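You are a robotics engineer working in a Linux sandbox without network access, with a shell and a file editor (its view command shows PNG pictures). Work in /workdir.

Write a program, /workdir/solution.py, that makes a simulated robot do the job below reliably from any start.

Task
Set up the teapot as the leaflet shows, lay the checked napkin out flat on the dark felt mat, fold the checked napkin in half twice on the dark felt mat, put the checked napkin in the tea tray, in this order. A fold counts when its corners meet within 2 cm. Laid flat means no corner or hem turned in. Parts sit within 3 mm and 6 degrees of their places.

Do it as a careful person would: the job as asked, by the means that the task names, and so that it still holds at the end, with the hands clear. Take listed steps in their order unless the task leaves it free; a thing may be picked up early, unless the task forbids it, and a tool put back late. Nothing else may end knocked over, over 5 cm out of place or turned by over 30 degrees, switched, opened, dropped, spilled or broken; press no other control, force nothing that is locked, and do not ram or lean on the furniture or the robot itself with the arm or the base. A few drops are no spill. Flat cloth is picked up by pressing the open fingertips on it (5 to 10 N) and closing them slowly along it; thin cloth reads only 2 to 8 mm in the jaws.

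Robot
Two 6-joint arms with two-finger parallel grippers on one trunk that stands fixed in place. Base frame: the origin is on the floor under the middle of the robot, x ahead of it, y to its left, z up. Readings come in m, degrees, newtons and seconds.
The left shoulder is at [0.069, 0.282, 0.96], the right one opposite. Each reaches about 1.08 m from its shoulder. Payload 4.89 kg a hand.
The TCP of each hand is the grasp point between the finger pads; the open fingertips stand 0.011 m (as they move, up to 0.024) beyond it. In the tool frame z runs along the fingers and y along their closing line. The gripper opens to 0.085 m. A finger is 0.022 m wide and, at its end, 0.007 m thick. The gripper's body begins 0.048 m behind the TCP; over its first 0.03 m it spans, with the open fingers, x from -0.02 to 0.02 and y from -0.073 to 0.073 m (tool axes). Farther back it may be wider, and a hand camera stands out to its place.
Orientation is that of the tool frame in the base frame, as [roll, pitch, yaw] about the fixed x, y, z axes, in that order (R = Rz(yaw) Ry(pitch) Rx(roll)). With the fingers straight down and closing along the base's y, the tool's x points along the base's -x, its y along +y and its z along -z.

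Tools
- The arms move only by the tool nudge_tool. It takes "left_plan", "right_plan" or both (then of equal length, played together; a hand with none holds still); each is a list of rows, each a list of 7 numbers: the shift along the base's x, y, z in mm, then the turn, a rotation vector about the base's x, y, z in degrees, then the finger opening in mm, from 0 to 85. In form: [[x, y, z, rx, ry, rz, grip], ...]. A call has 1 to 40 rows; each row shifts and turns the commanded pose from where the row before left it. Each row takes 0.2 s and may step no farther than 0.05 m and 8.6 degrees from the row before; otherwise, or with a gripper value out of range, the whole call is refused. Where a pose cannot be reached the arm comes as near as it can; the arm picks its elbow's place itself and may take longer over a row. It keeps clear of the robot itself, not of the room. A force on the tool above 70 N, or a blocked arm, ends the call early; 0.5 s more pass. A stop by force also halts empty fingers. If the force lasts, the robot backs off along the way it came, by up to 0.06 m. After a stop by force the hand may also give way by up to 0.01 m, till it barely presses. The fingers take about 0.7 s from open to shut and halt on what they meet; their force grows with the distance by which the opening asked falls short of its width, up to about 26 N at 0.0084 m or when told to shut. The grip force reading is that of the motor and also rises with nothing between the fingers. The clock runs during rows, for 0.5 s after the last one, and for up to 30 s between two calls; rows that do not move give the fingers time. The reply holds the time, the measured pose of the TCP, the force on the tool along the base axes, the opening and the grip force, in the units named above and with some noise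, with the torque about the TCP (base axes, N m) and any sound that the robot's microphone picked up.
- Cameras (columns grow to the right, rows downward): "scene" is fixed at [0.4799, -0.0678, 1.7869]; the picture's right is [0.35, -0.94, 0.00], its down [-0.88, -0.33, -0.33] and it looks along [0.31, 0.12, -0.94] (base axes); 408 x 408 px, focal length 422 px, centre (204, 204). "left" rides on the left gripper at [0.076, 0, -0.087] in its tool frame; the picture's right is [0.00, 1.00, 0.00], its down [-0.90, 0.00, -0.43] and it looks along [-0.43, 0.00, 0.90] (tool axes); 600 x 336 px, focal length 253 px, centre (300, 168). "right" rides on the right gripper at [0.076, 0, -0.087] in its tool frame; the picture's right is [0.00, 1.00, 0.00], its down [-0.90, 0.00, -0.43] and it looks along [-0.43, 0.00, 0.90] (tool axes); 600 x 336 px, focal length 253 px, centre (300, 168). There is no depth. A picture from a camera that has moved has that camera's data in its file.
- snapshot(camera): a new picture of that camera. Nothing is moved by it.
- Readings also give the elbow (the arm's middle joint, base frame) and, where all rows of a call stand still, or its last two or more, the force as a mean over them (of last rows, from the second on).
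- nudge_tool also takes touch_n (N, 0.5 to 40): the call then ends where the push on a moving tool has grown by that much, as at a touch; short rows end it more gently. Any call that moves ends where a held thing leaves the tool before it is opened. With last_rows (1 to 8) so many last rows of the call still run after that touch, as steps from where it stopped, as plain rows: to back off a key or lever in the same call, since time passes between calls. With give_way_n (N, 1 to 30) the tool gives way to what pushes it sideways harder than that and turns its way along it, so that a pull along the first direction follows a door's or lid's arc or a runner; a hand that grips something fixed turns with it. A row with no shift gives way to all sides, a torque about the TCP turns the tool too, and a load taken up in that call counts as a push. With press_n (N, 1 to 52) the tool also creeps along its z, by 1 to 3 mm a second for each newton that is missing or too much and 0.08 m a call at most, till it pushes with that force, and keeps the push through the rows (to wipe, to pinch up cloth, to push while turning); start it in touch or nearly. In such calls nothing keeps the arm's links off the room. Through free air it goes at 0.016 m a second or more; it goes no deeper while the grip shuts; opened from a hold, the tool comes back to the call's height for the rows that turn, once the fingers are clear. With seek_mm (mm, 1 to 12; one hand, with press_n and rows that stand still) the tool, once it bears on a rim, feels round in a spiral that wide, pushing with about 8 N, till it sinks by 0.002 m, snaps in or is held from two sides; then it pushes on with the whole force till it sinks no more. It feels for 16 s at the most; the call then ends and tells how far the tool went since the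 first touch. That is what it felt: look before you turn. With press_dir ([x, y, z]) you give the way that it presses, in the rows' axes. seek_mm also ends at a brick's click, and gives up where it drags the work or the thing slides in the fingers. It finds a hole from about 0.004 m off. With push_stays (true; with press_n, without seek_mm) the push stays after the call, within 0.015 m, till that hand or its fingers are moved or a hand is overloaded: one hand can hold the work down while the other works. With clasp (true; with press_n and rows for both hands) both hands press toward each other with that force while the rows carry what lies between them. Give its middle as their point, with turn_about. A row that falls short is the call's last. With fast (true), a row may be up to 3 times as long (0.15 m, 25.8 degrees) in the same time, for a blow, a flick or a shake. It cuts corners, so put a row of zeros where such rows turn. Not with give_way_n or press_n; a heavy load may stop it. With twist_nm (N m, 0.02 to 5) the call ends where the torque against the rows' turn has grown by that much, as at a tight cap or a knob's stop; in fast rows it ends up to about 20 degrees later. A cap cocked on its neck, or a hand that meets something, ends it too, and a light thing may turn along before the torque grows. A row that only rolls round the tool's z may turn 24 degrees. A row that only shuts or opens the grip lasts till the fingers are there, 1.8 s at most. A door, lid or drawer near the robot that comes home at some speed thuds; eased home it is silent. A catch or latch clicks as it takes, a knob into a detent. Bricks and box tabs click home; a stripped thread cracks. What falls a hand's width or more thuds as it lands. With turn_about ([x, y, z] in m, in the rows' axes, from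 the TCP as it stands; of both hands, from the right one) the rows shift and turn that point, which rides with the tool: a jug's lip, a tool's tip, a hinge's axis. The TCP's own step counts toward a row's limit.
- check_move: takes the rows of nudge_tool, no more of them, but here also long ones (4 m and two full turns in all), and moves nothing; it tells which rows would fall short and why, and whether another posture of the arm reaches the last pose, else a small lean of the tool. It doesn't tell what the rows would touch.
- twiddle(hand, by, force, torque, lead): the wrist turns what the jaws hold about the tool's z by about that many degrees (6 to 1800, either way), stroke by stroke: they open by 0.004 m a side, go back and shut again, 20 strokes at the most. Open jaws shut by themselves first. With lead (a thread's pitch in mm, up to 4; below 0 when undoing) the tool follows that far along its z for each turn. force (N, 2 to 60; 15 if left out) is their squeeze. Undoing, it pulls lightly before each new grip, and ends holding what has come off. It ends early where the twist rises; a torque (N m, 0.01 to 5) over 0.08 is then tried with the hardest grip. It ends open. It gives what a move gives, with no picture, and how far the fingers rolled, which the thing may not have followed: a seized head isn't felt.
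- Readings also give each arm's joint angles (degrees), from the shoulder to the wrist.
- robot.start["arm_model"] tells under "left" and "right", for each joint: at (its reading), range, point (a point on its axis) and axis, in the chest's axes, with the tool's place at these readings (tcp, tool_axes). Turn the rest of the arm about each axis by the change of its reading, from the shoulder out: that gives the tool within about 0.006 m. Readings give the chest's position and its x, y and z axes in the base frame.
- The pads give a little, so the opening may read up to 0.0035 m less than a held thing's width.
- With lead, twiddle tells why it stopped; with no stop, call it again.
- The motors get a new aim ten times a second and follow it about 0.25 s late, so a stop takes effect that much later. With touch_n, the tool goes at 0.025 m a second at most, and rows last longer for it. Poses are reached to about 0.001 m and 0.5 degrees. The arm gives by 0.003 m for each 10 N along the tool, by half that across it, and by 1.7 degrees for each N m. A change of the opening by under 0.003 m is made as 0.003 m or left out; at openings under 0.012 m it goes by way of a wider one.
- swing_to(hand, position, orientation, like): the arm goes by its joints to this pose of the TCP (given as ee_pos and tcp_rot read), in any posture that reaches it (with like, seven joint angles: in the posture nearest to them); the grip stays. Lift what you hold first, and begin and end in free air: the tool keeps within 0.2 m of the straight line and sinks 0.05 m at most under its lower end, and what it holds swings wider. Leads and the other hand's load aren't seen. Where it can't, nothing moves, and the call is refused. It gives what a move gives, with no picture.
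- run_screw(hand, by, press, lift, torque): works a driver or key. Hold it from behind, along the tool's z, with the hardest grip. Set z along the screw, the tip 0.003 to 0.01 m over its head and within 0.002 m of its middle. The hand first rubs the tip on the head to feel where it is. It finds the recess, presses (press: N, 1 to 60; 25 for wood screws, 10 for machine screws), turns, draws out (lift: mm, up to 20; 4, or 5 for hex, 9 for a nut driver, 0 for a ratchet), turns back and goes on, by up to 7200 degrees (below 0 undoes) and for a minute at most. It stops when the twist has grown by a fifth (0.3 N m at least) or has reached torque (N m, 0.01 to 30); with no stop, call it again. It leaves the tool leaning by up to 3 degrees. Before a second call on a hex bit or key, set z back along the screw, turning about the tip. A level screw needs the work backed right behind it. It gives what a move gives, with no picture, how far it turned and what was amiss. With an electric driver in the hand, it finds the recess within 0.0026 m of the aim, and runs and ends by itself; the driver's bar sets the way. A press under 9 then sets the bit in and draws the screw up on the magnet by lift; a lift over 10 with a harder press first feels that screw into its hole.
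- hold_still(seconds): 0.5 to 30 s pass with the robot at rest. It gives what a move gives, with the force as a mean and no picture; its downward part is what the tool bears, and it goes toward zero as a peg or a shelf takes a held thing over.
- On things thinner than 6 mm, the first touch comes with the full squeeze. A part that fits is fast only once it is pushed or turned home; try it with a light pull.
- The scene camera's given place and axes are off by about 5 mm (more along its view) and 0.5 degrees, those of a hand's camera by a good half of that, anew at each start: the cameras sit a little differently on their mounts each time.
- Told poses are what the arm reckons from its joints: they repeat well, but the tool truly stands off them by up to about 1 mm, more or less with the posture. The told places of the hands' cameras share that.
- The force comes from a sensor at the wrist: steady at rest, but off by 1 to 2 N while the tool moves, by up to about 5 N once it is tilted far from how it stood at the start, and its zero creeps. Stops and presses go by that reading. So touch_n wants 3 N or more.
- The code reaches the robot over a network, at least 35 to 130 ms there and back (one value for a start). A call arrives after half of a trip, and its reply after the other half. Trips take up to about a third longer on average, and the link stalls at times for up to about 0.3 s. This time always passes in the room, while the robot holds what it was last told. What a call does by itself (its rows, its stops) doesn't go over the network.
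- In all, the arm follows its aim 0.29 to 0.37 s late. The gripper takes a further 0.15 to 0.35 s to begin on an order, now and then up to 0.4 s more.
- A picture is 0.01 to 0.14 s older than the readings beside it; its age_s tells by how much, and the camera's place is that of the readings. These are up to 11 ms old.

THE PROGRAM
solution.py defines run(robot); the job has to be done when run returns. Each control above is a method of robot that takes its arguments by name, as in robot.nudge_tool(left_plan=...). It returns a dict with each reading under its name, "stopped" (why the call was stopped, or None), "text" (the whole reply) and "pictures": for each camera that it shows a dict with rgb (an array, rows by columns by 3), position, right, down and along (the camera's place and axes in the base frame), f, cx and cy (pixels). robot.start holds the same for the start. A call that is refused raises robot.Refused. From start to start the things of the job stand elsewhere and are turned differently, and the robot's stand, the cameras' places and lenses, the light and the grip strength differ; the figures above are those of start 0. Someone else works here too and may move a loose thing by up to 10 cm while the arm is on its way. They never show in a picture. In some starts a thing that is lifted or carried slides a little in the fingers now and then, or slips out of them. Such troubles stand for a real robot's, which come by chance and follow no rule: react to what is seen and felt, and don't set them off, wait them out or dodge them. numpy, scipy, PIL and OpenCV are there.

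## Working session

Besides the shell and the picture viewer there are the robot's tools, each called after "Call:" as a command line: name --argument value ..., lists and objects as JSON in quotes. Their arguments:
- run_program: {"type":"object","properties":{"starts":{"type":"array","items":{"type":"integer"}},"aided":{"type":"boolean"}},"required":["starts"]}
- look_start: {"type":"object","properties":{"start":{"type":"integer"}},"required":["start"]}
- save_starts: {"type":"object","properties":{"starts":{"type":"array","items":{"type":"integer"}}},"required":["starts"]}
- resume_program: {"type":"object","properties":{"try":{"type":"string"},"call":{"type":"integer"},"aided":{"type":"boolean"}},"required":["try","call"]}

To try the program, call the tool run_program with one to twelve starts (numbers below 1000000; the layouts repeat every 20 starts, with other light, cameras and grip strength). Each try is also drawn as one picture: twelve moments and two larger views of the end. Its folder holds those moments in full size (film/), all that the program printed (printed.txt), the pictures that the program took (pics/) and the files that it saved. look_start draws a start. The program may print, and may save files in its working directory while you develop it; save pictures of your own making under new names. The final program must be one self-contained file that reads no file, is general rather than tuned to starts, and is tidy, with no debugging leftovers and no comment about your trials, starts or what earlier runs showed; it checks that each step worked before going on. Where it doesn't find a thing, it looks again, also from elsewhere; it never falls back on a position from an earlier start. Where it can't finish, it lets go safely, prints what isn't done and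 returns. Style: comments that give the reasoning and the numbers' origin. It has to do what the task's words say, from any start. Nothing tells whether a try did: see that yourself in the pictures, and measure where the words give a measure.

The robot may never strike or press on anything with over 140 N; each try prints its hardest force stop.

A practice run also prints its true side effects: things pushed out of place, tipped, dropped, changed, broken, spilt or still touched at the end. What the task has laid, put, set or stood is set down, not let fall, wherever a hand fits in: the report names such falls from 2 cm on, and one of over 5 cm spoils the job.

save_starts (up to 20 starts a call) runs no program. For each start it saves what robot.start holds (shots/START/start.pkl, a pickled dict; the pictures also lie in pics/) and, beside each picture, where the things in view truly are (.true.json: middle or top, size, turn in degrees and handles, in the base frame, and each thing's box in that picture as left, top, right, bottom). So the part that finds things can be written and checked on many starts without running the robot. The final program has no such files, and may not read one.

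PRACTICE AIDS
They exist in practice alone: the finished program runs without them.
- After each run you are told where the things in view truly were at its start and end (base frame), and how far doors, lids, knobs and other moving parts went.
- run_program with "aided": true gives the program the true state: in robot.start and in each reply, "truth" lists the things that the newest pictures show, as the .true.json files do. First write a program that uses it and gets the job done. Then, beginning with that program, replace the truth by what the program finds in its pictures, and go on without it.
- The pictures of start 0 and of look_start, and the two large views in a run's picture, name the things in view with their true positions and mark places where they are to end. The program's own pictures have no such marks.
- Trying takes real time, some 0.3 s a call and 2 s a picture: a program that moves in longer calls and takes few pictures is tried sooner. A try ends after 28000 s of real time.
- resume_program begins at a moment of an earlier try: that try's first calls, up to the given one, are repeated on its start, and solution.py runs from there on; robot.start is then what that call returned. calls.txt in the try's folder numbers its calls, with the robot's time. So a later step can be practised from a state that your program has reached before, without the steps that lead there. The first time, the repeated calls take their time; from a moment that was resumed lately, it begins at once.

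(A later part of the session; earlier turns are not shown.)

```bash
cd /workdir/dev && cat p7_run.py head.txt final.py; cat p4_tea.py
```

```text
# ---------------------------------------------------------------- the job

def let_go_safely(table):
    """Lowers what a hand still holds until it is borne, opens the jaws and takes the hands away."""
    for hand in table.rig.hands:
        if hand.opening > hand.grip + 1:  # the jaws stand on something
            hand.go(hand.pose.raised(min(TABLE + 0.01 - tips(hand)[2], 0)), speed=0.025, touch_n=4)
            hand.set_grip(hand.opening + 12)
            hand.go(backed(hand.pose, 0.06), speed=0.05)
    if MAT in table.place:
        table.park()


def run(robot):
    table = Table(Rig(robot))
    to_do = ["set up the teapot", "lay the napkin flat, fold it twice and put it in the tray"]
    try:
        table.survey()
        TeaSet(table).set_up()
        to_do.pop(0)
        Napkin(table).finish()
        table.park()
    except Exception as trouble:  # a refused call too: the hands must not stay as they are
        print(f"Not done: {'; '.join(to_do)} ({trouble})")
        let_go_safely(table)
"""Sets up the teapot on its warmer, then lays out, folds and stows the checked napkin.

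The rigid parts are found by fitting their known outlines to the pictures, and each is measured
again in the hand and in its seat. The napkin is opened by its corners, laid over the table's
edge, stroked flat, folded twice by pinching and draping, and drawn into the tray. It is looked at
after each of these steps; where one has gone wrong, the napkin is begun anew as it lies.

Lengths are in m and angles in degrees, unless a comment says otherwise; openings are in mm.
"""
"""Builds the final solution.py: the parts without their debugging lines."""
import glob, re, sys
text = open('/workdir/dev/head.txt').read() + ''.join(open(f).read() for f in sorted(glob.glob('/workdir/dev/p[0-9]_*.py')))
text = re.sub(r'        for hand, path in paths.items\(\):\n            if not hand.reaches\(\*path, spare=0\):\n.*"REACH".*\n', '', text)
text = re.sub(r'(?m)^ *(note|seen|snap)\(.*\n', '', text)
text = text.replace('''        sheet = self.sheet(hand.view(), middle, 0.35, hand)
        return sheet
''', '''        return self.sheet(hand.view(), middle, 0.35, hand)
''')
out = sys.argv[1] if len(sys.argv) > 1 else '/workdir/solution.py'
open(out, 'w').write(text)
compile(text, out, 'exec')
print(len(text.splitlines()), 'lines')


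# ---------------------------------------------------------------- setting up the teapot

class Step:
    """One panel of the leaflet. Lengths in mm.

    on, seat: what the part goes on and how far above that its foot ends; entry: how far above
    the seat it first meets an edge; width: what the jaws read on it; tips: how far above its
    foot the lowest corner of the fingertips goes; lean: the most that the tool may lean at the
    seat; turns: the turns against the warmer that are right, if it is not round.
    """

    def __init__(self, on, seat, entry, width, tips, lean, turns=None):
        self.on, self.seat, self.entry, self.width = on, seat * MM, entry * MM, width
        self.tips, self.lean, self.turns = tips * MM, lean, turns


STEPS = {GLASS: Step(WARMER, seat=6, entry=3, width=46.8, tips=4.5, lean=20),
         TEALIGHT: Step(GLASS, seat=3, entry=10, width=38, tips=8, lean=20),
         CROSS: Step(WARMER, seat=35.5, entry=8.5, width=4, tips=3, lean=25, turns=(0, 90, 180, 270)),
         POT: Step(WARMER, seat=49.5, entry=0.5, width=6.5, tips=70.5, lean=15, turns=(-90,)),
         INFUSER: Step(POT, seat=25.5, entry=50.5, width=55, tips=49.5, lean=25),
         LID: Step(INFUSER, seat=53, entry=7, width=17, tips=16.5, lean=25)}
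PLAY = 16.0        # the jaws open this much wider than the part, mm
LOOK = 55 * MM     # a picture from this far back shows the whole part clear of the fingers
CARRY = 10 * MM    # how high things are carried where the way is free


class Grasp:
    """A way to take a part: the tool's pose in the part's frame."""

    def __init__(self, thing, pose, yaw, lean, side=0):
        step = STEPS[thing]
        self.thing, self.yaw, self.lean, self.side = thing, yaw, lean, side
        point = (step.tips + 11 * MM * abs(np.sin(np.radians(lean))) * (thing is not POT)) * UP
        if thing is CROSS:  # by one arm, clear of the two that cross it
            point = point - 22 * MM * toward(yaw) * (-1 if lean < 0 else 1)
        if thing is POT:  # the belly is wider than the jaws, so by the rim, one finger inside
            point = point + 26.3 * MM * side * toward(yaw + 90)
        level = upright(pose.p, pose.yaw)
        self.tool = level.inverse() @ tips_at(pose.p + point, step.width, yaw, lean)

    def at(self, pose):
        return upright(pose.p, pose.yaw) @ self.tool

    def again(self, pose, planned):
        """The same grasp on the part as it was measured from close by."""
        turn = wrap(pose.yaw - planned.yaw, 90) if self.thing is CROSS else 0
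        return Grasp(self.thing, pose, self.yaw + turn, self.lean, self.side)


def backed(pose, distance=LOOK):
    return pose.moved(-distance * pose.R[:, 2])


def about(pose):
    """The pose and those near it where a part may have caught on an edge."""
    return [pose.moved(shift) for shift in shifts_within(4.5, 4.5, 9, step=1.5) if shift[2] > -4 * MM]


def outline_points(thing):
    """Points round a thing's foot, for carrying it clear of others."""
    return np.concatenate([circle(r / MM, 0, 12 if r > 15 * MM else 4) + (x, y, 0) for x, y, r, _ in thing.posts])


class TeaSet:
    """Builds the set up in the leaflet's order. Only the right arm reaches the warmer."""

    def __init__(self, table):
        self.table, self.rig, self.place = table, table.rig, table.place
        self.seated = [WARMER]

    def set_up(self):
        self.measure_warmer()
        for thing in PARTS:
            for _ in range(10):  # a part takes one move, or up to three with relays; the rest are second tries
                if self.move(*self.approach(thing)):
                    self.seated.append(thing)
                    break
            else:
                raise Stuck(f"the {thing.name} is not in its place")
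        self.table.park()

    def overlook(self, point, aside=0):
        """The right hand's picture of what lies under `point`, from the robot's side."""
        hand = self.rig.right
        yaw = heading(point - hand.base) + aside
        hand.set_grip(OPEN)
        self.table.travel(hand, reachable(hand, (backed(tips_at(point - 0.02 * toward(yaw), OPEN, yaw, lean), 0.04)
                                                 for lean in (10, 15, 20, 25))))
        return hand.view()

    def measure_warmer(self):
        if WARMER not in self.place:
            self.table.search(WARMER)
        rough = self.place[WARMER]
        for aside in (0, 25, -25):
            view = self.overlook(rough.p + 0.05 * UP, aside)
            found = self.table.measure(WARMER, view, rough.p, 0.03)
            if found:
                # The notches, found by trying them all round, say how the cross and the spout lie.
                points, tangents = segments(WARMER.bars, 3)
                turns = [upright(found.p, yaw) for yaw in np.arange(-45, 45, 1.0)]
                scores = [view.edge_strength(*view.normals(turn.out(points)[None], tangents @ turn.R.T), 0.7).mean()
                          for turn in turns]
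                self.place[WARMER] = WARMER.fit(view, turns[int(np.argmax(scores))], (2, 2, 2, 0, 0, 1), reaches=(2, 1.5, 1.5))[0]
                note("warmer", self.place[WARMER].p, self.place[WARMER].yaw, np.sort(scores)[[-1, -8]])
                return
        raise Stuck("the warmer is not to be made out")

    def seat(self, thing, turn=0.0):
        step = STEPS[thing]
        return upright(self.place[step.on].p + step.seat * UP, self.place[WARMER].yaw + turn)

    def sits(self, thing, pose):
        """Within 2 mm and 4 degrees, which leaves 1 mm and 2 degrees for the error of measuring; the
        pot has to be nearer, as the parts that go into it may still push it a little.
        Heights are measured less well, but a part that has caught on an edge stands 3 mm higher or more."""
        seat, turns = self.seat(thing), STEPS[thing].turns
        askew = min(abs(wrap(pose.yaw - seat.yaw - turn)) for turn in turns) if turns else 0
        note("sits", thing.name, (pose.p - seat.p) / MM, askew, pose.tilt)
        return apart(pose.p, seat.p) < (1.5 if thing is POT else 2) * MM and -4 * MM < pose.p[2] - seat.p[2] < 2.5 * MM \
            and max(askew, pose.tilt) < 4

    # -- planning

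    def grasps(self, thing, hand, without=None):
        """The grasps that this hand reaches with room to spare, the best first."""
        pose = self.place[thing]
        step, azimuth = STEPS[thing], heading(pose.p - hand.base)
        yaws = wrap(pose.yaw + np.arange(0, 360, 90)) if thing is CROSS else wrap(azimuth + np.arange(-150, 151, 15))
        points = gripper_points(step.width + PLAY)
        skip = [thing, without] + [other for other in self.seated if other is not WARMER or thing not in (GLASS, TEALIGHT)]
        posts, ground = self.table.posts(skip), self.table.ground(pose.p, hand)
        found = []
        for yaw, lean, side in itertools.product(yaws, range(0, 41, 5), (1, -1) if thing is POT else (0,)):
            # Leaning only serves the reach, so it is always away from the robot.
            lean *= 1 if abs(wrap(yaw - azimuth)) <= 90 else -1
            grasp = Grasp(thing, pose, yaw, lean, side)
            goal = grasp.at(pose)
            if hand.reaches(goal, goal.raised(0.02), backed(goal)) and abs(lean) <= (30 if thing is POT else 40):
                room = min(self.table.clearance(tool_pose.out(points), posts) for tool_pose in (goal, backed(goal, LOOK / 2)))
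                if room > 3 * MM and goal.out(points[-27:])[:, 2].min() > ground + 10 * MM:
                    found.append((abs(lean) / 10 + abs(wrap(yaw - azimuth)) / 60 + 3 * ramp(room, 20 * MM, 0), grasp))
        return [grasp for _, grasp in sorted(found, key=lambda pair: pair[0])]

    def way_in(self, grasp):
        """The part's pose in its seat with which the right arm gets it there in this grasp, or None."""
        hand, thing = self.rig.right, grasp.thing
        step = STEPS[thing]
        if abs(grasp.lean) > step.lean:
            return None
        turns = step.turns
        if turns is None:
            ahead = heading(self.seat(thing).p - hand.base) - yaw_and_swing(grasp.tool)[0] - self.place[WARMER].yaw
            turns = [ahead] if grasp.lean >= 0 else [ahead + 150, ahead - 150]
        for turn in turns:
            goal = grasp.at(self.seat(thing, turn))
            if hand.reaches(goal, goal.raised(step.entry + 0.01), goal.raised(0.035), spare=8 * MM):
                return self.seat(thing, turn)
        return None

    def relay(self, thing, wanted):
        """(hand, grasp, place): the shortest move of a part to a free place on the mat that `wanted` likes."""
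        pose, posts, points = self.place[thing], self.table.posts([thing]), gripper_points(STEPS[thing].width + PLAY)
        options = [(hand, grasp) for hand in self.rig.hands for grasp in self.grasps(thing, hand)[:4]]
        steps = np.arange(-0.12, 0.121, 0.02)
        spots = [self.place[MAT].out((x, y, 0)) for x in steps for y in steps]
        for spot in sorted(spots, key=lambda spot: apart(spot, pose.p)) if options else ():
            for turn in (0, 45, -45) if thing is POT else (0,):
                goal = upright(spot, pose.yaw + turn)
                if self.table.clearance(goal.out(outline_points(thing)), posts) < 20 * MM or not wanted(goal):
                    continue
                for hand, grasp in sorted(options, key=lambda option: abs(option[1].lean)):
                    goal = upright(at(spot, self.table.level[hand]), goal.yaw)
                    held = grasp.at(goal)
                    if hand.reaches(held, backed(held)) and self.table.clearance(held.out(points), posts) > 10 * MM:
                        return hand, grasp, goal
        return None

    def plan(self, thing):
        """The next move for this part: into its seat, else nearer, else a neighbour out of the way."""
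        pose, right = self.place[thing], self.rig.right
        for grasp in self.grasps(thing, right):
            seat = self.way_in(grasp)
            if seat:
                return right, grasp, seat
        move = self.relay(thing, lambda goal: apart(goal.p, right.base) < 0.87 and apart(goal.p, pose.p) > 0.03)
        others = [other for other in PARTS if other is not thing and other in self.place and other not in self.seated]
        for other in sorted(others, key=lambda other: apart(self.place[other].p, pose.p))[:2]:
            if move:
                break
            points = gripper_points(STEPS[thing].width + PLAY)
            needs = [grasp.at(pose).out(points) for hand in self.rig.hands for grasp in self.grasps(thing, hand, other)[:6]]
            move = self.relay(other, lambda goal: any(self.table.clearance(need, other.posts_at(goal)) > 15 * MM
                                                      for need in needs))
        if not move:
            raise Stuck(f"no hand gets at the {thing.name}")
        return move

    # -- doing

    def find_loose(self):
        """Finds the parts that are still to go in anew: someone may have moved them."""
        self.table.park()
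        view = self.table.scene()
        for thing in PARTS:
            if thing not in self.seated and not self.on_warmer(thing) and not self.table.spot(thing, view):
                self.place.pop(thing, None)

    def on_warmer(self, thing):
        return thing in self.place and apart(self.place[thing].p, self.place[WARMER].p) < 0.04

    def approach(self, thing):
        """Plans the next move and brings the hand to where it sees the part lie as planned."""
        for attempt in range(8):
            if not self.on_warmer(thing) and (attempt == 0 or thing not in self.place):
                self.find_loose()
            if thing not in self.place:
                self.table.search(thing)
            hand, grasp, goal = self.plan(thing)
            part, planned = grasp.thing, self.place[grasp.thing]
            self.table.park(*(other for other in self.rig.hands if other is not hand))
            hand.set_grip(STEPS[part].width + PLAY)
            self.table.travel(hand, backed(grasp.at(planned)))
            view = hand.view()
            if self.on_warmer(part):
                pose = self.table.refit(part, view, about(planned))
            else:
                pose = self.table.measure(part, view, planned.p, 0.025, self.table.ground(planned.p, hand))
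            if pose is None:
                del self.place[part]
                self.place.pop(thing, None)
                continue
            self.place[part] = pose
            turn = wrap(pose.yaw - planned.yaw, 90 if part is CROSS else 360) * part.turns
            if apart(pose.p, planned.p) < 10 * MM and abs(turn) < 10:
                return hand, grasp.again(pose, planned), goal
        raise Stuck(f"the {thing.name} is not to be found")

    def holds(self, hand, thing):
        """The pads give by up to 3.5 mm; empty jaws go on to 9 mm under the width, or shut."""
        width = STEPS[thing].width
        return max(width - 5, 1.5) < hand.opening < width + 4

    def let_go(self, hand, thing):
        hand.set_grip(STEPS[thing].width + 12)
        hand.go(backed(hand.pose, 0.02), speed=0.05)
        hand.go(backed(hand.pose, LOOK - 0.02), speed=0.1, rest=1)

    def in_hand(self, view, thing, held):
        """The part's pose in the tool frame; it shifts as the jaws close, and may slide or swing later.
        The jaws hide so much of the cross that it looks the same swung by 20 degrees. The pot
        hangs by one side of its rim, so it can also sag sideways."""
        swings = (0,) if thing is CROSS else (0, -5, 5, -10, 10, -15, 15, -20, 20)
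        sags = (0, -3, 3, -6, 6, -9, 9) if thing is POT else (0,)
        grip = Pose((0, 0, tip_reach(view.opening) - 4 * MM))
        pose = self.table.refit(thing, view, [view.gripper @ grip @ Pose(shift, turned((sag, swing, 0))) @ grip.inverse() @ held
                                              for sag in sags for swing in swings for shift in shifts_within(9, 0, 9, step=1.5)])
        return held if pose is None else view.gripper.inverse() @ pose

    def follow(self, view, thing, pose):
        """The warmer and the pot stand loose. Measures the upper one anew, past the part that is
        held at `pose`, and lets what sits on it shift along."""
        base = POT if POT in self.seated else WARMER
        old, spread = self.place[base], (2, 2, 0, 0, 0, 2 * (CROSS not in self.seated))  # the cross hides the notches
        others = [(other, self.place[other]) for other in self.seated if other is not base] + [(thing, pose)]
        poses = [upright(old.p + shift, old.yaw + turn * spread[5])
                 for turn in (0, -2, 2, -4, 4) for shift in shifts_within(15, 15, 0, step=1.5)]
        new, share = base.seek(view, poses, spread, others)
        if share < 0.55:
            for far, _ in base.candidates(view, old.p - 0.12, old.p + 0.12, old.p[2], 1):
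                new, share = base.seek(view, [near.moved(far.p - old.p) for near in poses], spread, others)
        note("follow", base.name, (new.p - old.p) / MM, new.yaw - old.yaw, share)
        noise = (2 if thing is LID else 0.8) * MM  # the infuser's rim blurs the pot's
        if share > 0.55 and (apart(new.p, old.p) > noise or abs(wrap(new.yaw - old.yaw)) > 0.6):
            for other in self.seated[self.seated.index(base):]:
                self.place[other] = new @ upright(old.p, old.yaw).inverse() @ self.place[other]

    def move(self, hand, grasp, goal):
        """Takes a part and puts it at `goal`. Tells whether it then sits in its seat."""
        thing, step = grasp.thing, STEPS[grasp.thing]
        into_seat = apart(goal.p, self.place[WARMER].p) < 0.02
        start = grasp.at(self.place[thing])
        hand.go(backed(start, 0.02), speed=0.1)
        hand.settle(backed(start, 0.02), within=0.5 * MM)
        if not hand.go(start, touch_n=5):
            hand.set_grip(step.width - 9)  # 9 mm short gives the full squeeze
        note("take", thing.name, hand.name, grasp.yaw, grasp.lean, hand.opening, self.rig.reading["stopped"])
        if not self.holds(hand, thing):
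            self.let_go(hand, thing)
            return False

        # A steep grip on the pot's rim does not last, so on the mat the pot only skims the felt.
        lift = 3 * MM if thing is POT and not into_seat else CARRY
        hand.go(start.raised(lift), speed=0.04, rest=1)
        held = self.in_hand(hand.view(), thing, grasp.tool.inverse())
        over = grasp.at(goal).raised(lift)
        self.table.travel(hand, over, held.out(outline_points(thing)), skip=[thing], land=not into_seat)
        if self.holds(hand, thing):
            if into_seat:
                held = self.insert(hand, thing, held, goal.yaw - self.place[WARMER].yaw)
            else:
                hand.go(over.raised(-lift - 3 * MM), speed=0.01, touch_n=4)
        arrived = self.holds(hand, thing)
        last = hand.pose @ held
        self.let_go(hand, thing)
        if arrived and not into_seat:
            self.place[thing] = upright(last.p, last.yaw)
            return False
        pose = self.on_seat(hand, thing, upright(last.p, last.yaw) if arrived else goal) if apart(last.p, goal.p) < 0.03 else None
        if pose is None:
            del self.place[thing]
            return False
        self.place[thing] = pose
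        return into_seat and self.sits(thing, pose)

    def on_seat(self, hand, thing, near):
        """Measures a part that has just been let go at about this pose; None if it is not there."""
        if thing is POT:  # end on, as the hand sees it, spout and handle look much alike
            return self.table.measure(thing, self.overlook(near.p + 0.085 * UP), near.p, 0.03)
        view = hand.view()
        return self.table.refit(thing, view, about(near)) or self.table.measure(thing, view, near.p, 0.03)

    def insert(self, hand, thing, held, turn):
        """Lowers the held part into its seat; where it meets an edge it tries a little to each side.
        Returns the part's pose in the tool frame."""
        step, gaps = STEPS[thing], {}
        for aside in (0, 0), (0, 0), (1.2, 0), (-1.2, 0), (0, 1.2), (0, -1.2), None:
            view = hand.view()
            held = self.in_hand(view, thing, held)
            self.follow(view, thing, view.gripper @ held)
            seat = self.seat(thing, turn).moved(at(aside or min(gaps, key=gaps.get), 0) * MM)
            if thing is POT:  # let go, it ends 0.7 mm nearer to the robot than it hung
                seat = seat.moved(0.7 * MM * unit(at(seat.p - hand.base, 0)))
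            # A part that has swung in the jaws is held level as far as the arm reaches; its seat does the rest.
            swing = turn_of(hand.pose.R @ held.R @ upright(seat.p, (hand.pose @ held).yaw).R.T)
            goals = [Pose(seat.p, turned(share * swing) @ seat.R) @ held.inverse() for share in (0, 0.25, 0.5, 0.75, 1)]
            goal = max(goals, key=lambda goal: min(hand.slack(goal), hand.slack(goal.raised(step.entry)), 4 * MM))
            above = goal.raised(step.entry + 4 * MM)
            hand.go(above.raised(max(0, hand.pose.p[2] - above.p[2])), above, speed=0.04)
            hand.settle(above)
            hand.go(goal.raised(-3 * MM), speed=0.01, touch_n=4)
            gaps[aside] = hand.pose.p[2] - goal.p[2]
            note("insert", thing.name, "gap", gaps[aside] / MM, "tilt", (hand.pose @ held).tilt, "slack", hand.slack(above))
            # Heights are known to about 2 mm. The pot has no edge to meet.
            if gaps[aside] < np.clip(step.entry / 2, 2 * MM, 4.3 * MM) or thing is POT or not aside or not self.holds(hand, thing):
                return held
            hand.go(above, speed=0.03, rest=1)
```

```bash
cd /workdir/dev && sed -n 268,400p p6_napkin.py
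```

```text
        self.rig.go({hand: [end.raised(0.05)] for hand, (_, end) in paths.items()}, speed=0.1)

    def is_open(self, sheet):
        """A full square on the mat; a turned-in hem leaves a gap between the outline and its corners."""
        corners = sheet.square()
        ring = (np.array([corners[k].p[:2] for k in (0, 1, 3, 2)]) / MM).astype(np.float32)
        gap = max(cv2.pointPolygonTest(ring, tuple(point), True) for point in sheet.outline[::3, :2] / MM) * MM
        inside = np.abs(self.mat.into(sheet.outline)[:, :2]).max() < MAT_HALF * MM
        note("flat?", sheet.share, gap, inside, [int(100 * c.score) for c in corners], [int(sheet.bluntness(c) / MM) for c in corners], sheet.cut.sum())
        return sheet.share > 0.955 and gap < 13 * MM and inside

    def flatten(self):
        sheet = self.see(self.find())
        if sheet.share < 0.9 or self.stubborn:
            self.stubborn = False
            self.take_hem(sheet)
            self.lay()
            sheet = self.see(self.mat.p)
        swept = False
        # Each stroke has to open it further, else it only presses creases into what is folded.
        for way, least in zip((-1, 1) * 4, (0.55, 0.7, 0.88, 0.92, 0.93, 0.94, 0.95, 0.95)):
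            if sheet.share < least:
                break
            # A tip that stands up hardly shows from above, so all four are brushed once in any case.
            if self.is_open(sheet) and not (swept and sheet.pointed()):
                corners, swept = sheet.square(), True
                for pair in corners[:2], corners[2:]:
                    self.sweep(sheet, pair)
                sheet = self.see(sheet.middle)
                if max(map(sheet.bluntness, sheet.square())) > 20 * MM:
                    break  # that much is turned under, and strokes only take it along
            if self.is_open(sheet) and sheet.pointed():
                return sheet
            sheet = self.see(self.smooth(sheet, way))
        self.stubborn = True
        raise Setback("it does not come out flat")

    def smooth(self, sheet, way):
        """Draws the near (-1) or the far (1) corners out to where those of a flat napkin would be.
        What trails comes out smooth; a hem that is turned under unrolls by half of the way drawn."""
        corners = sheet.square()
        near, far = corners[:2], corners[2:]
        if max(way * (corner.p - self.mat.p)[0] for corner in (far if way > 0 else near)) > NAPKIN / 2 + 0.018:
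            way = -way  # there is no room on the mat that way, and pushing would pleat it
        led = far if way > 0 else near
        across = sum(left.p - right.p for left, right in (near, far))
        along = sum(b.p - a.p for a, b in zip(near, far))
        yaw = np.clip((heading(along) + heading(across) - 90) / 2, -4, 4)
        extent = np.ptp(sheet.outline @ toward(yaw))
        lack = max(NAPKIN - min(extent, *(apart(a.p, b.p) for a, b in zip(near, far))), 0)
        hem = np.mean([corner.p for corner in led], axis=0)
        middle = hem + way * (2 * lack + 0.012 - NAPKIN / 2) * toward(yaw) - self.mat.p
        frame = upright(at(self.mat.p + np.clip(middle, (-0.026, -0.018, 0), (0.022, 0.018, 0)), sheet.z), yaw)
        lines = {}
        for hand, corner in zip(self.hands, led):
            # A tip that is turned in would keep a crease where it is pressed.
            deeper = 0 if corner.true else 0.018 * unit(sheet.middle - corner.p)
            start = corner.p + 0.024 * unit(corner.inward + unit(sheet.middle - corner.p))
            goal = frame.out((way * (NAPKIN / 2 - 0.017), hand.side * (NAPKIN / 2 - 0.016), 0))
            lines[hand] = start + deeper, goal + deeper
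        note("smooth", way, yaw, lack, frame.p, [b - a for a, b in lines.values()])
        self.stroke(lines)
        return frame.p

    def gets_at(self, hand, corner):
        return self.pinch_pose(hand, corner.p + 0.034 * corner.inward, heading(corner.inward), 42) is not None

    def farthest(self, hand, near, *held):
        """Looks round `near` for the corner that lies farthest from the held points."""
        sheet = self.see(near, 0.34, hand)
        return sheet.extreme(np.min([np.linalg.norm((sheet.outline - point)[:, :2], axis=1) for point in held], axis=0))

    def take_hem(self, sheet):
        """Gets two neighbouring corners of a crumpled napkin into the hands.

        Drawn out by one corner it makes a kite, whose tail is the opposite corner. Hung from
        both it makes a triangle, whose tip is a neighbour of each.
        """
        left, right = self.hands
        corners = [corner for corner in sheet.corners() if self.gets_at(left, corner)]
        if not corners or self.balked or self.table.ground(sheet.middle) > self.table.ground(self.mat.p):
            self.fetch(sheet)
        if sheet.share > 0.9:
            # Open but for a creased corner. If its clockwise neighbour is taken first (or else the
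            # corner itself), it trails in the end and is drawn open over the table's edge.
            ring = [sheet.square()[k] for k in (0, 2, 3, 1)]
            worst = int(np.argmax([sheet.bluntness(corner) for corner in ring]))
            tail, bites = ring[worst - 3] if self.gets_at(left, ring[worst - 3]) else ring[worst], BITES
        elif sheet.share > 0.9 * 4 * np.prod(sheet.box()[1]) / NAPKIN ** 2 and sheet.share < 0.6:
            # Still neatly folded, and both folds leave loose corners ahead on the left.
            tail, bites = max(corners, key=lambda corner: corner.p @ toward(70)), DEEP_BITES
        else:
            # What sticks out farthest is more often a corner than a fold.
            tail, bites = max(corners, key=lambda corner: corner.score + apart(corner.p, sheet.middle) / 0.3), BITES
        for _ in range(5):
            self.table.park(right)
            self.balked = True
            _, inset = self.take_corner(left, tail, bites)
            self.balked = False
            self.draw_out()
            head = tips(left)
            tail, bites = self.farthest(right, head - 0.29 * toward(90), head), BITES
            note("kite", apart(tail.p, head), inset, tail.score)
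            # From one corner the kite is 33 to 38 cm long, from two corners or a hem 31 cm at the
            # most. Its tail is a corner all the same, so that is the one to try next.
            if apart(tail.p, head) + inset > 0.32:
                break
            self.let_go(left)
        else:
            raise Setback("what was taken for a corner was none")
        self.carry({left: [left.pose.moved(-0.02 * toward(90))]})
        tail, other = self.take_corner(right, tail, BITES)
        # The tips hang 18 cm down. They touch at a flat angle and trail for as far again; else
        # the lower one stays turned under, and pinching the upper one creases it for good.
        self.hang(0, min(apart(tail.p, head) + 0.02, np.sqrt(2) * NAPKIN - inset - 0.012) - other, 0.02,
                  [(-0.05, 0.23, 10), (0.17, 0.21, 30)], [(0.165, 0.187, 30), (0.01, 0.147, 25), (-0.13, 0.035, 5), (-0.175, 0.012, 0)])
        ends = tips(left), tips(right)
        self.let_go(left)
        tip = self.farthest(left, np.mean(ends, axis=0) + 0.13 * toward(0), *ends)
        note("tip", apart(tip.p, ends[1]), apart(tip.p, ends[0]), tip.score)
        if apart(tip.p, ends[1]) < 0.19:
            raise Setback("it did not open into a triangle")
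        self.carry({right: [right.pose.moved(0.015 * unit(at(tip.p - ends[1], 0)))]})
        self.take_corner(left, tip, BITES[1:] * 2, ends[1] - tip.p)

    def fetch(self, sheet):
        """Lifts the napkin by its middle, to be put down on the mat where the left hand gets at it."""
        self.balked = False
        inner = ndimage.distance_transform_edt(sheet.mask)
        point = sheet.points(np.argwhere(inner == inner.max()))[0]
        for hand in self.right, self.left:
            pose = self.pinch_pose(hand, point, heading(point - hand.base), 55)
            if pose:
```

```bash
cd /workdir/dev && cat p5_sheet.py; cat e8.py; cat dbg.py; cat brief.py; nproc
```

```text
# ---------------------------------------------------------------- seeing the napkin
# Measured on the napkin lying flat: a 278 mm square with seven stripes each way, 12 mm wide.
# The outer stripes run 14 mm from two neighbouring hems and 25 mm from the other two.

NAPKIN = 278 * MM
PITCH = NAPKIN / 7
MARGINS = (14.3, 25.5)


class Corner:
    """A point of the outline; `inward` halves its angle. `score` (up to 1) tells how well the
    stripes there fit a true corner."""

    def __init__(self, p, inward, score=0.0):
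        self.p, self.inward, self.score = p, inward, score

    @property
    def true(self):
        return self.score > 0.75


def corner_patterns(steps):
    """How red a corner is along its two hems, for each pair of margins and small errors in them."""
    def stripes(margin):
        return ramp(np.abs(wrap(steps - margin, PITCH / MM)), 8, 4)

    patterns = []
    for a, b, off_a, off_b in itertools.product(MARGINS, MARGINS, (-2.5, 0, 2.5), (-2.5, 0, 2.5)):
        pattern = np.add.outer(stripes(a + off_a), stripes(b + off_b)).ravel()
        patterns.append(unit(pattern - pattern.mean()))
    return np.array(patterns)


class Sheet:
    """The napkin in one picture, redrawn in 1 mm cells as seen from straight above."""

    STEPS = np.arange(3, 37, 1.5)
    PATTERNS = corner_patterns(STEPS)

    def __init__(self, view, low, high, z):
        self.view, self.low, self.z = view, np.array(low[:2]), z
        x, y = np.meshgrid(np.arange(low[0], high[0], MM), np.arange(low[1], high[1], MM), indexing="ij")
        self.grid = np.dstack([x, y])
        pixels = view.pixel(np.dstack([x, y, np.full(x.shape, z)]))
        # Tints (red, blue) against the felt: cream (0.06, -0.13), stripe (0.22, -0.14), table
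        # (-0.14, -0.18), tray (0.21, -0.35). Glare washes them out, but only the cloth glares in red.
        red, blue = view.tint()
        fit = np.maximum(ramp(red - blue, 0.07, 0.19) * ramp(blue, -0.29, -0.21),
                         ramp(view.smooth[..., 0], 215, 235) * ramp(blue, -0.2, -0.12) * ramp(red, -0.08, -0.03))
        blind = cv2.dilate(view.hidden().astype(np.uint8), np.ones((5, 5)))
        self.blind = view.sample(blind, pixels) > 0
        self.red = np.clip(view.sample(red.astype(np.float32), pixels), 0.06, 0.4)
        cloth = (view.sample(fit.astype(np.float32), pixels) > 0.5) & ~self.blind
        cloth = ndimage.binary_fill_holes(ndimage.binary_closing(ndimage.binary_opening(cloth), iterations=2))
        labels, count = ndimage.label(cloth)
        # Only the napkin has both cream and deep red in it.
        cream, crossings = (np.bincount(labels[part], minlength=count + 2)[1:] for part in (self.red < 0.12, self.red > 0.3))
        likeness = np.minimum(cream / 10, crossings)
        self.found = likeness.max() > 60
        self.mask = labels == likeness.argmax() + 1
        if self.found:
            line = max(cv2.findContours(self.mask.astype(np.uint8), cv2.RETR_EXTERNAL, cv2.CHAIN_APPROX_NONE)[0], key=len)
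            run = np.r_[0, np.cumsum(np.linalg.norm(np.diff(line[:, 0], axis=0), axis=1))]
            cells = line[np.searchsorted(run, np.arange(run[-1])), 0, ::-1]  # one for each millimetre
            self.outline = self.sharpened(ndimage.gaussian_filter1d(self.points(cells), 1.0, axis=0, mode="wrap"))
            self.middle = self.points(np.argwhere(self.mask)).mean(0)
            self.share = cv2.contourArea(self.outline[:, :2].astype(np.float32)) / NAPKIN ** 2
            unseen = ndimage.binary_dilation(np.pad(self.blind[1:-1, 1:-1], 1, constant_values=True), iterations=3)
            self.cut = unseen[tuple(cells.T)]

    def points(self, cells):
        return np.c_[self.low + cells * MM, np.full(len(cells), self.z)]

    def sharpened(self, line):
        """Blur spreads the bright cloth's tint by a pixel or two; its edge is where the colour changes fastest."""
        outward = unit(np.cross(np.roll(line, -4, 0) - np.roll(line, 4, 0), UP))
        outward *= np.sign(((line - line.mean(0)) * outward).sum())
        steps = np.arange(-6, 3.1, 0.5) * MM
        colours = self.view.sample(self.view.smooth, self.view.pixel(line[:, None] + steps[:, None] * outward[:, None]))
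        slope = ndimage.uniform_filter1d(np.linalg.norm(colours[:, 4:] - colours[:, :-4], axis=2), 7, axis=0, mode="wrap")
        return line + ndimage.uniform_filter1d(steps[2:-2][slope.argmax(1)], 7, mode="wrap")[:, None] * outward

    def values(self, image, points):
        return ndimage.map_coordinates(image.astype(np.float32), ((points[..., :2] - self.low) / MM).T, order=1).T

    def hems_meet(self, index, start, end):
        """Where the outline would come to a point if it ran on as it does from `start` to `end` mm
        before and after this index, and the two hems' directions from there."""
        sides = [self.outline.take(index + way * np.arange(start, end), axis=0, mode="wrap") for way in (-1, 1)]
        hems = [unit(side[-4:].mean(0) - side[:4].mean(0)) for side in sides]
        back_to_tip = np.linalg.lstsq(np.c_[hems[0], -hems[1]], sides[1].mean(0) - sides[0].mean(0), rcond=None)[0]
        return sides[0].mean(0) + back_to_tip[0] * hems[0], hems

    def tip(self, corner):
        """Where this corner of an open napkin ends, if it lies flat. The hems are followed from
        the middle of what may be a blunt end."""
        reach = self.outline @ toward(self.squared().yaw + 45 + 90 * np.floor((heading(corner.p - self.middle) - self.squared().yaw) / 90))
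        end = self.outline[reach > reach.max() - 8 * MM].mean(0)
        return self.hems_meet(np.linalg.norm(self.outline - end, axis=1).argmin(), 42, 95)[0]

    def bluntness(self, corner):
        """How much of the tip is missing there."""
        tip = self.tip(corner)
        return max(((tip - self.outline) @ unit(tip - self.middle)).min(), 0)

    def pointed(self):
        """Whether an open napkin shows all four tips. Blur and curl take up to 8 mm off one."""
        return max(map(self.bluntness, self.square())) < 8.5 * MM

    def corner(self, index):
        """The outline at this index, taken for a corner."""
        point = self.outline[index]
        near = np.argwhere(self.mask & (np.linalg.norm(self.grid - point[:2], axis=2) < 35 * MM))
        best = Corner(point, unit(self.points(near).mean(0) - point))
        for length in (16, 28):  # a hem may soon vanish under another layer
            tip, hems = self.hems_meet(index, 4, length)
            if abs(hems[0] @ hems[1]) > 0.45:
                continue
            patch = tip + MM * (self.STEPS[:, None, None] * hems[0] + self.STEPS[None, :, None] * hems[1])
            red = (self.values(self.red, patch) * self.values(self.mask, patch)).ravel()
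            score = (self.PATTERNS @ unit(red - red.mean())).max() - 20 * max(apart(tip, point) - 3 * MM, 0)
            if score > max(best.score, 0.5):
                best = Corner(tip, unit(hems[0] + hems[1]), score)
        return best

    def corners(self):
        """The outline's sharp outward bends, the likeliest true corner first."""
        back, ahead = (unit(np.roll(self.outline, way, 0) - self.outline) for way in (18, -18))
        sharp = (back * ahead).sum(1)
        peaks = (sharp == ndimage.maximum_filter1d(sharp, 21, mode="wrap")) & (sharp > -0.7)
        peaks &= self.values(self.mask, self.outline + 4 * MM * unit(back + ahead)) > 0.5
        peaks &= ~ndimage.maximum_filter1d(self.cut, 25, mode="wrap")
        return sorted(map(self.corner, np.flatnonzero(peaks)), key=lambda corner: -corner.score)

    def extreme(self, measure):
        """The corner at which `measure`, one value for each point of the outline, is greatest."""
        blunt = self.corner(int(measure.argmax()))
        return max([blunt, *(corner for corner in self.corners() if apart(corner.p, blunt.p) < 15 * MM)],
                   key=lambda corner: corner.score)

    def square(self):
        """The four corners of a napkin that lies more or less open: near left, near right, far left, far right."""
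        return [self.extreme(self.outline @ toward(self.squared().yaw + turn)) for turn in (135, -135, 45, -45)]

    def box(self):
        """The tightest rectangle round the outline: its frame, with x along the shorter side,
        and its half sides."""
        middle, sides, angle = cv2.minAreaRect((self.outline[:, :2] / MM).astype(np.float32))
        return upright(at(np.array(middle) * MM, self.z), angle + 90 * (sides[0] > sides[1])), np.sort(sides) * MM / 2

    def squared(self):
        """That rectangle's frame with x along the side that points most nearly ahead."""
        frame = self.box()[0]
        return upright(frame.p, wrap(frame.yaw, 90))

    def stripes(self, origin, yaw):
        """How far from `origin` the stripes run, toward `yaw` and to the left of that, give or take
        whole pitches; and how clear they are there: 0.33 to 0.37 on smooth cloth."""
        steps = np.arange(10, 86, 1.5) * MM
        grid = np.stack(np.meshgrid(steps, steps, 0, indexing="ij"), -1)[:, :, 0]
        window = np.sqrt(np.outer(*[np.hanning(len(steps))] * 2))
        waves = []
        for turn in range(-12, 13, 2):
            red = self.values(self.red, upright(origin, yaw + turn).out(grid))
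            red = (red - np.average(red, weights=window)) * window
            waves.append([red.sum(1), red.sum(0)] @ np.exp(2j * np.pi * steps / PITCH) / np.linalg.norm(red) / len(steps))
        best = max(waves, key=lambda wave: np.abs(wave).sum())
        return np.angle(best) / (2 * np.pi) * PITCH % PITCH, np.abs(best).min()

    def margins(self):
        """How far the outer stripes of an open napkin run from its right and from its far hem."""
        frame = upright(self.middle, self.squared().yaw + 90)
        found = self.stripes(frame.out((-1.5 * PITCH, -1.5 * PITCH, 0)), frame.yaw)[0]  # two pitches in from that corner
        note("margins", found / MM)
        return np.where(found < np.mean(MARGINS) * MM, *MARGINS) * MM

    def shortfall(self, outward, margins):
        """How far the top layer of a twice folded napkin ends short of the others at the corner
        that points about `outward`: square to the last fold, and along it. Cream does not show
        on cream, so it goes by the stripes."""
        yaw = outward + wrap(self.box()[0].yaw - outward + 45, 90)
        reach = self.outline @ toward(yaw)
        near = self.outline[reach > reach.max() - 0.025]
        tip = at(sum(way * (near @ way).max() for way in (toward(yaw - 45), toward(yaw + 45))), self.z)
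        found, clearness = self.stripes(tip, yaw + 135)
        short = (found - margins + 8 * MM) % PITCH - 8 * MM
        note("short", short / MM, clearness)
        return np.maximum(short, 0) if clearness > 0.24 else np.full(2, PITCH)
class TimeUp(BaseException): pass
_nudge = Rig.nudge
LIMIT = 1250
def _limited(self, plans, **o):
    if self.reading["time_s"] > LIMIT: raise TimeUp()
    return _nudge(self, plans, **o)
Rig.nudge = _limited
_finish = Napkin.finish
def _fin(self):
    save_state(self.table)
    print("TEA DONE", self.rig.reading["time_s"])
    _finish(self)
    print("ALL DONE", self.rig.reading["time_s"])
Napkin.finish = _fin
_safe = let_go_safely
def let_go_safely(table):
    import traceback
    print(traceback.format_exc()); _safe(table)
_run = run
def run(robot):
    try: _run(robot)
    except TimeUp: print("STUCK TimeUp()")


np.set_printoptions(suppress=True, precision=4, linewidth=200)
def truth_of(reply):
    out = {}
    for t in reply.get("truth") or []:
        out.setdefault(t["name"] + ("_top" if "top" in t else ""), t)
    return out
def shot(rig, cam, name):
    r = rig.robot.snapshot(camera=cam)
    cv2.imwrite(f"{name}.png", r["pictures"][cam]["rgb"][:, :, ::-1])
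    import pickle
    r["last"] = {k: v for k, v in rig.reading.items() if k != "pictures"}
    pickle.dump(r, open(f"{name}.pkl", "wb"))
    return r
def state(hand, label=""):
    r = hand.rig.reading
    n = hand.name
    print(label, n, "p", hand.pose.p, "F", r[n + "_contact_force"], "T", r[n + "_ft_torque"], "w %.1f" % hand.opening, "gf", r[n + "_gripper_force"], r.get("stopped"), "t", r["time_s"])
def note(*words):
    def f(w):
        if isinstance(w, (float, np.floating)): return round(float(w), 3)
        if isinstance(w, tuple): return " ".join(str(f(x)) for x in w)
        return w
    print(*[f(w) for w in words])
def save_state(table, name="state.pkl"):
    import pickle
    rig = table.rig
    pickle.dump(dict(start=rig.robot.start if not hasattr(rig, "start0") else rig.start0, cast=rig.cast,
                     hands={h.name: (h.mount.p, h.mount.R, h.cast, table.level[h], h.grip) for h in rig.hands},
                     place={t.name: (p.p, p.R) for t, p in table.place.items()}, shift=table.scene_shift, front=table.front), open(name, "wb"))
def load_state(robot, path):
    import pickle
    d = pickle.load(open(path, "rb"))
    class Stub: start = d["start"]
    rig = Rig(Stub); rig.robot = robot; rig.start0 = d["start"]; rig.cast = d["cast"]
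    rig.reading = robot.hold_still(seconds=0.5)
    table = Table(rig)
    for h in rig.hands:
        p, R, h.cast, table.level[h], h.grip = d["hands"][h.name]; h.mount = Pose(p, R)
    things = {t.name: t for t in (MAT, TRAY, WARMER, *PARTS)}
    table.place.update({things[n]: Pose(*v) for n, v in d["place"].items()})
    table.scene_shift, table.front = d["shift"], d["front"]
    return table
def nap(rig, label, cam="scene"):
    r = shot(rig, cam, label)
    t = truth_of(r).get("checked napkin")
    print(label, None if t is None else {k: v for k, v in t.items() if k not in ("name", "box", "corners")})
    return t
_seen = [0]
_RIG = []
_snap0 = Hand.picture
def _picture(self):
    r = self.rig.robot.snapshot(camera=self.name); _RIG[:] = [r, self.rig]
    return r["pictures"][self.name]
Hand.picture = _picture
def seen(label, sh):
    import pickle
    _seen[0] += 1; name = "%02d%s" % (_seen[0], label)
    r, rig = _RIG
    t = truth_of(r).get("checked napkin")
    v = sh.view; c = sh.middle if sh.found and label != "close" else at(sh.low + np.array(sh.mask.shape) * MM / 2, sh.z)
    half = 200 if label != "close" else 100; sc = 200 / half
    s = np.arange(-half, half, 1 / sc) * MM
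    X, Y = np.meshgrid(-s, -s, indexing="ij")
    im = v.sample(v.rgb, v.pixel(np.dstack([c[0] + X, c[1] + Y, 0 * X + sh.z])))[:, :, ::-1].copy()
    def px(q): return (int((c[1] - q[1] + half * MM) / MM * sc), int((c[0] - q[0] + half * MM) / MM * sc))
    if sh.found:
        for p, cut in zip(sh.outline[::3], sh.cut[::3]): cv2.circle(im, px(p), 0, (0, 0, 255) if cut else (255, 255, 0), -1)
        for k in sh.corners():
            col = (0, 255, 0) if k.true else (0, 255, 255)
            cv2.line(im, px(k.p), px(k.p - 0.015 * k.inward), col, 2 if k.true else 1)
            if k.score > 0.4: cv2.putText(im, "%d" % (k.score * 100), px(k.p - 0.02 * k.inward + (0, 0.015, 0)), 0, 0.45, col, 1)
    if t and "own_corners" in t:
        K = np.array(t["own_corners"])
        for k, p in enumerate(K):
            q = v.on_level(v.pixel(p), sh.z); cv2.circle(im, px(q), 7, (255, 0, 0), 1); cv2.putText(im, str(k), px(q + (-0.012, -0.008, 0)), 0, 0.4, (255, 0, 0), 1)
        D = np.linalg.norm(K[:, None] - K, axis=2) / MM
        print(name, "t", rig.reading["time_s"], "open", t["lies_open"], "top", t["top_z"], "K", (K * 1000).round().astype(int).tolist(), "near", np.sort(D, 1)[:, 1].max().round(), "all", D.max().round())
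    cv2.imwrite(name + ".png", im)
    pickle.dump(dict(rgb=v.rgb, f=v.f, c=v.centre, cam=(v.camera.p, v.camera.R), grip=None if v.gripper is None else (v.gripper.p, v.gripper.R), opening=v.opening, cast=v.cast, low=sh.low, shape=sh.mask.shape, z=sh.z, t=t), open(name + ".pkl", "wb"))

def snap(label, *cams):
    rig = _RIG[1]
    for cam in cams or ("scene",):
        _seen[0] += 1; name = "%02d%s" % (_seen[0], label)
        r = rig.robot.snapshot(camera=cam)
        im = r["pictures"][cam]["rgb"][:, :, ::-1]
        if cam == "scene": im = cv2.resize(im[90:330, 70:310], (400, 400), interpolation=cv2.INTER_CUBIC)
        else: im = im[::-1, ::-1][:, 100:500]
        cv2.imwrite(name + ".png", im)
        t = truth_of(r).get("checked napkin")
        if t and "own_corners" in t and cam == (cams or ("scene",))[0]:
            print(name, "t", rig.reading["time_s"], "open", t["lies_open"], "K", (np.array(t["own_corners"]) * 1000).round().astype(int).tolist(), "tips", [(tips(h) * 1000).round().astype(int).tolist() for h in rig.hands], "w", [round(h.opening, 1) for h in rig.hands])
import builtins, sys
_log = open("log.txt", "w") if __name__ != "lib" and "lib" not in sys.modules else sys.stdout
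def print(*a, **k):
    builtins.print(*a, file=_log, flush=True)
    if a and str(a[0]).startswith(("TEA DONE", "ALL DONE", "STUCK", "starting on", "Traceback")): builtins.print(*a)
import sys,re,ast,numpy as np,glob
run=sys.argv[1]
for s in sys.argv[2:]:
    out=[];K=None;n=''
    for l in open(f'/workdir/runs/{run}_start{s}/log.txt'):
        l=l.strip()
        m=re.match(r'(\d+)(\w+) t ([\d.]+) .*?K (\[\[.*?\]\])',l)
        if m: n=m[1];K=np.array(ast.literal_eval(m[4]));t=float(m[3]); 
        if m and m[2] in('f2no',): out.append('f2no')
        if l.startswith('flat?'):
            w=l.split(); b=re.findall(r'\[.*?\]',l); out.append(f'[{n}]{w[1]}/{int(float(w[2])*1000)}{"" if w[3]=="True" else "OUT"}b{b[1].replace(" ","")}')
        elif l.startswith('folded?'):
            h=re.findall(r'[\d.]+',l); D=np.linalg.norm(K[:,None]-K,axis=2)
            d=np.sort(D,1)[:,1].max() if D.max()>150 else D.max()
            out.append(f'F[{n}]{float(h[0])*1000:.0f}x{float(h[1])*1000:.0f}=>{d:.0f}(z{K[:,2].max()-744})')
        elif l.startswith('shut'): out.append('s'+'+'.join(x[0]+y for x,y in re.findall(r"'(\w+)', ([\d.]+)",l)))
        elif l.startswith('short'): out.append('sh'+','.join('%.0f'%float(x) for x in re.findall(r'-?[\d.]+',l)[:2])+'c'+l.split()[-1])
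        elif l.startswith('NIP'): out.append(l.replace(' ','_'))
        elif l.startswith('tip '): out.append('tip'+l.split()[1])
        elif l.startswith('kite'): out.append('kite'+l.split()[1])
        elif l.startswith(('lost','REACH','STUCK','starting','ALL','TEA')): out.append('<'+l[:60].replace('starting on the napkin again','AGAIN')+'>')
    print(s,':',' '.join(out))
2
```

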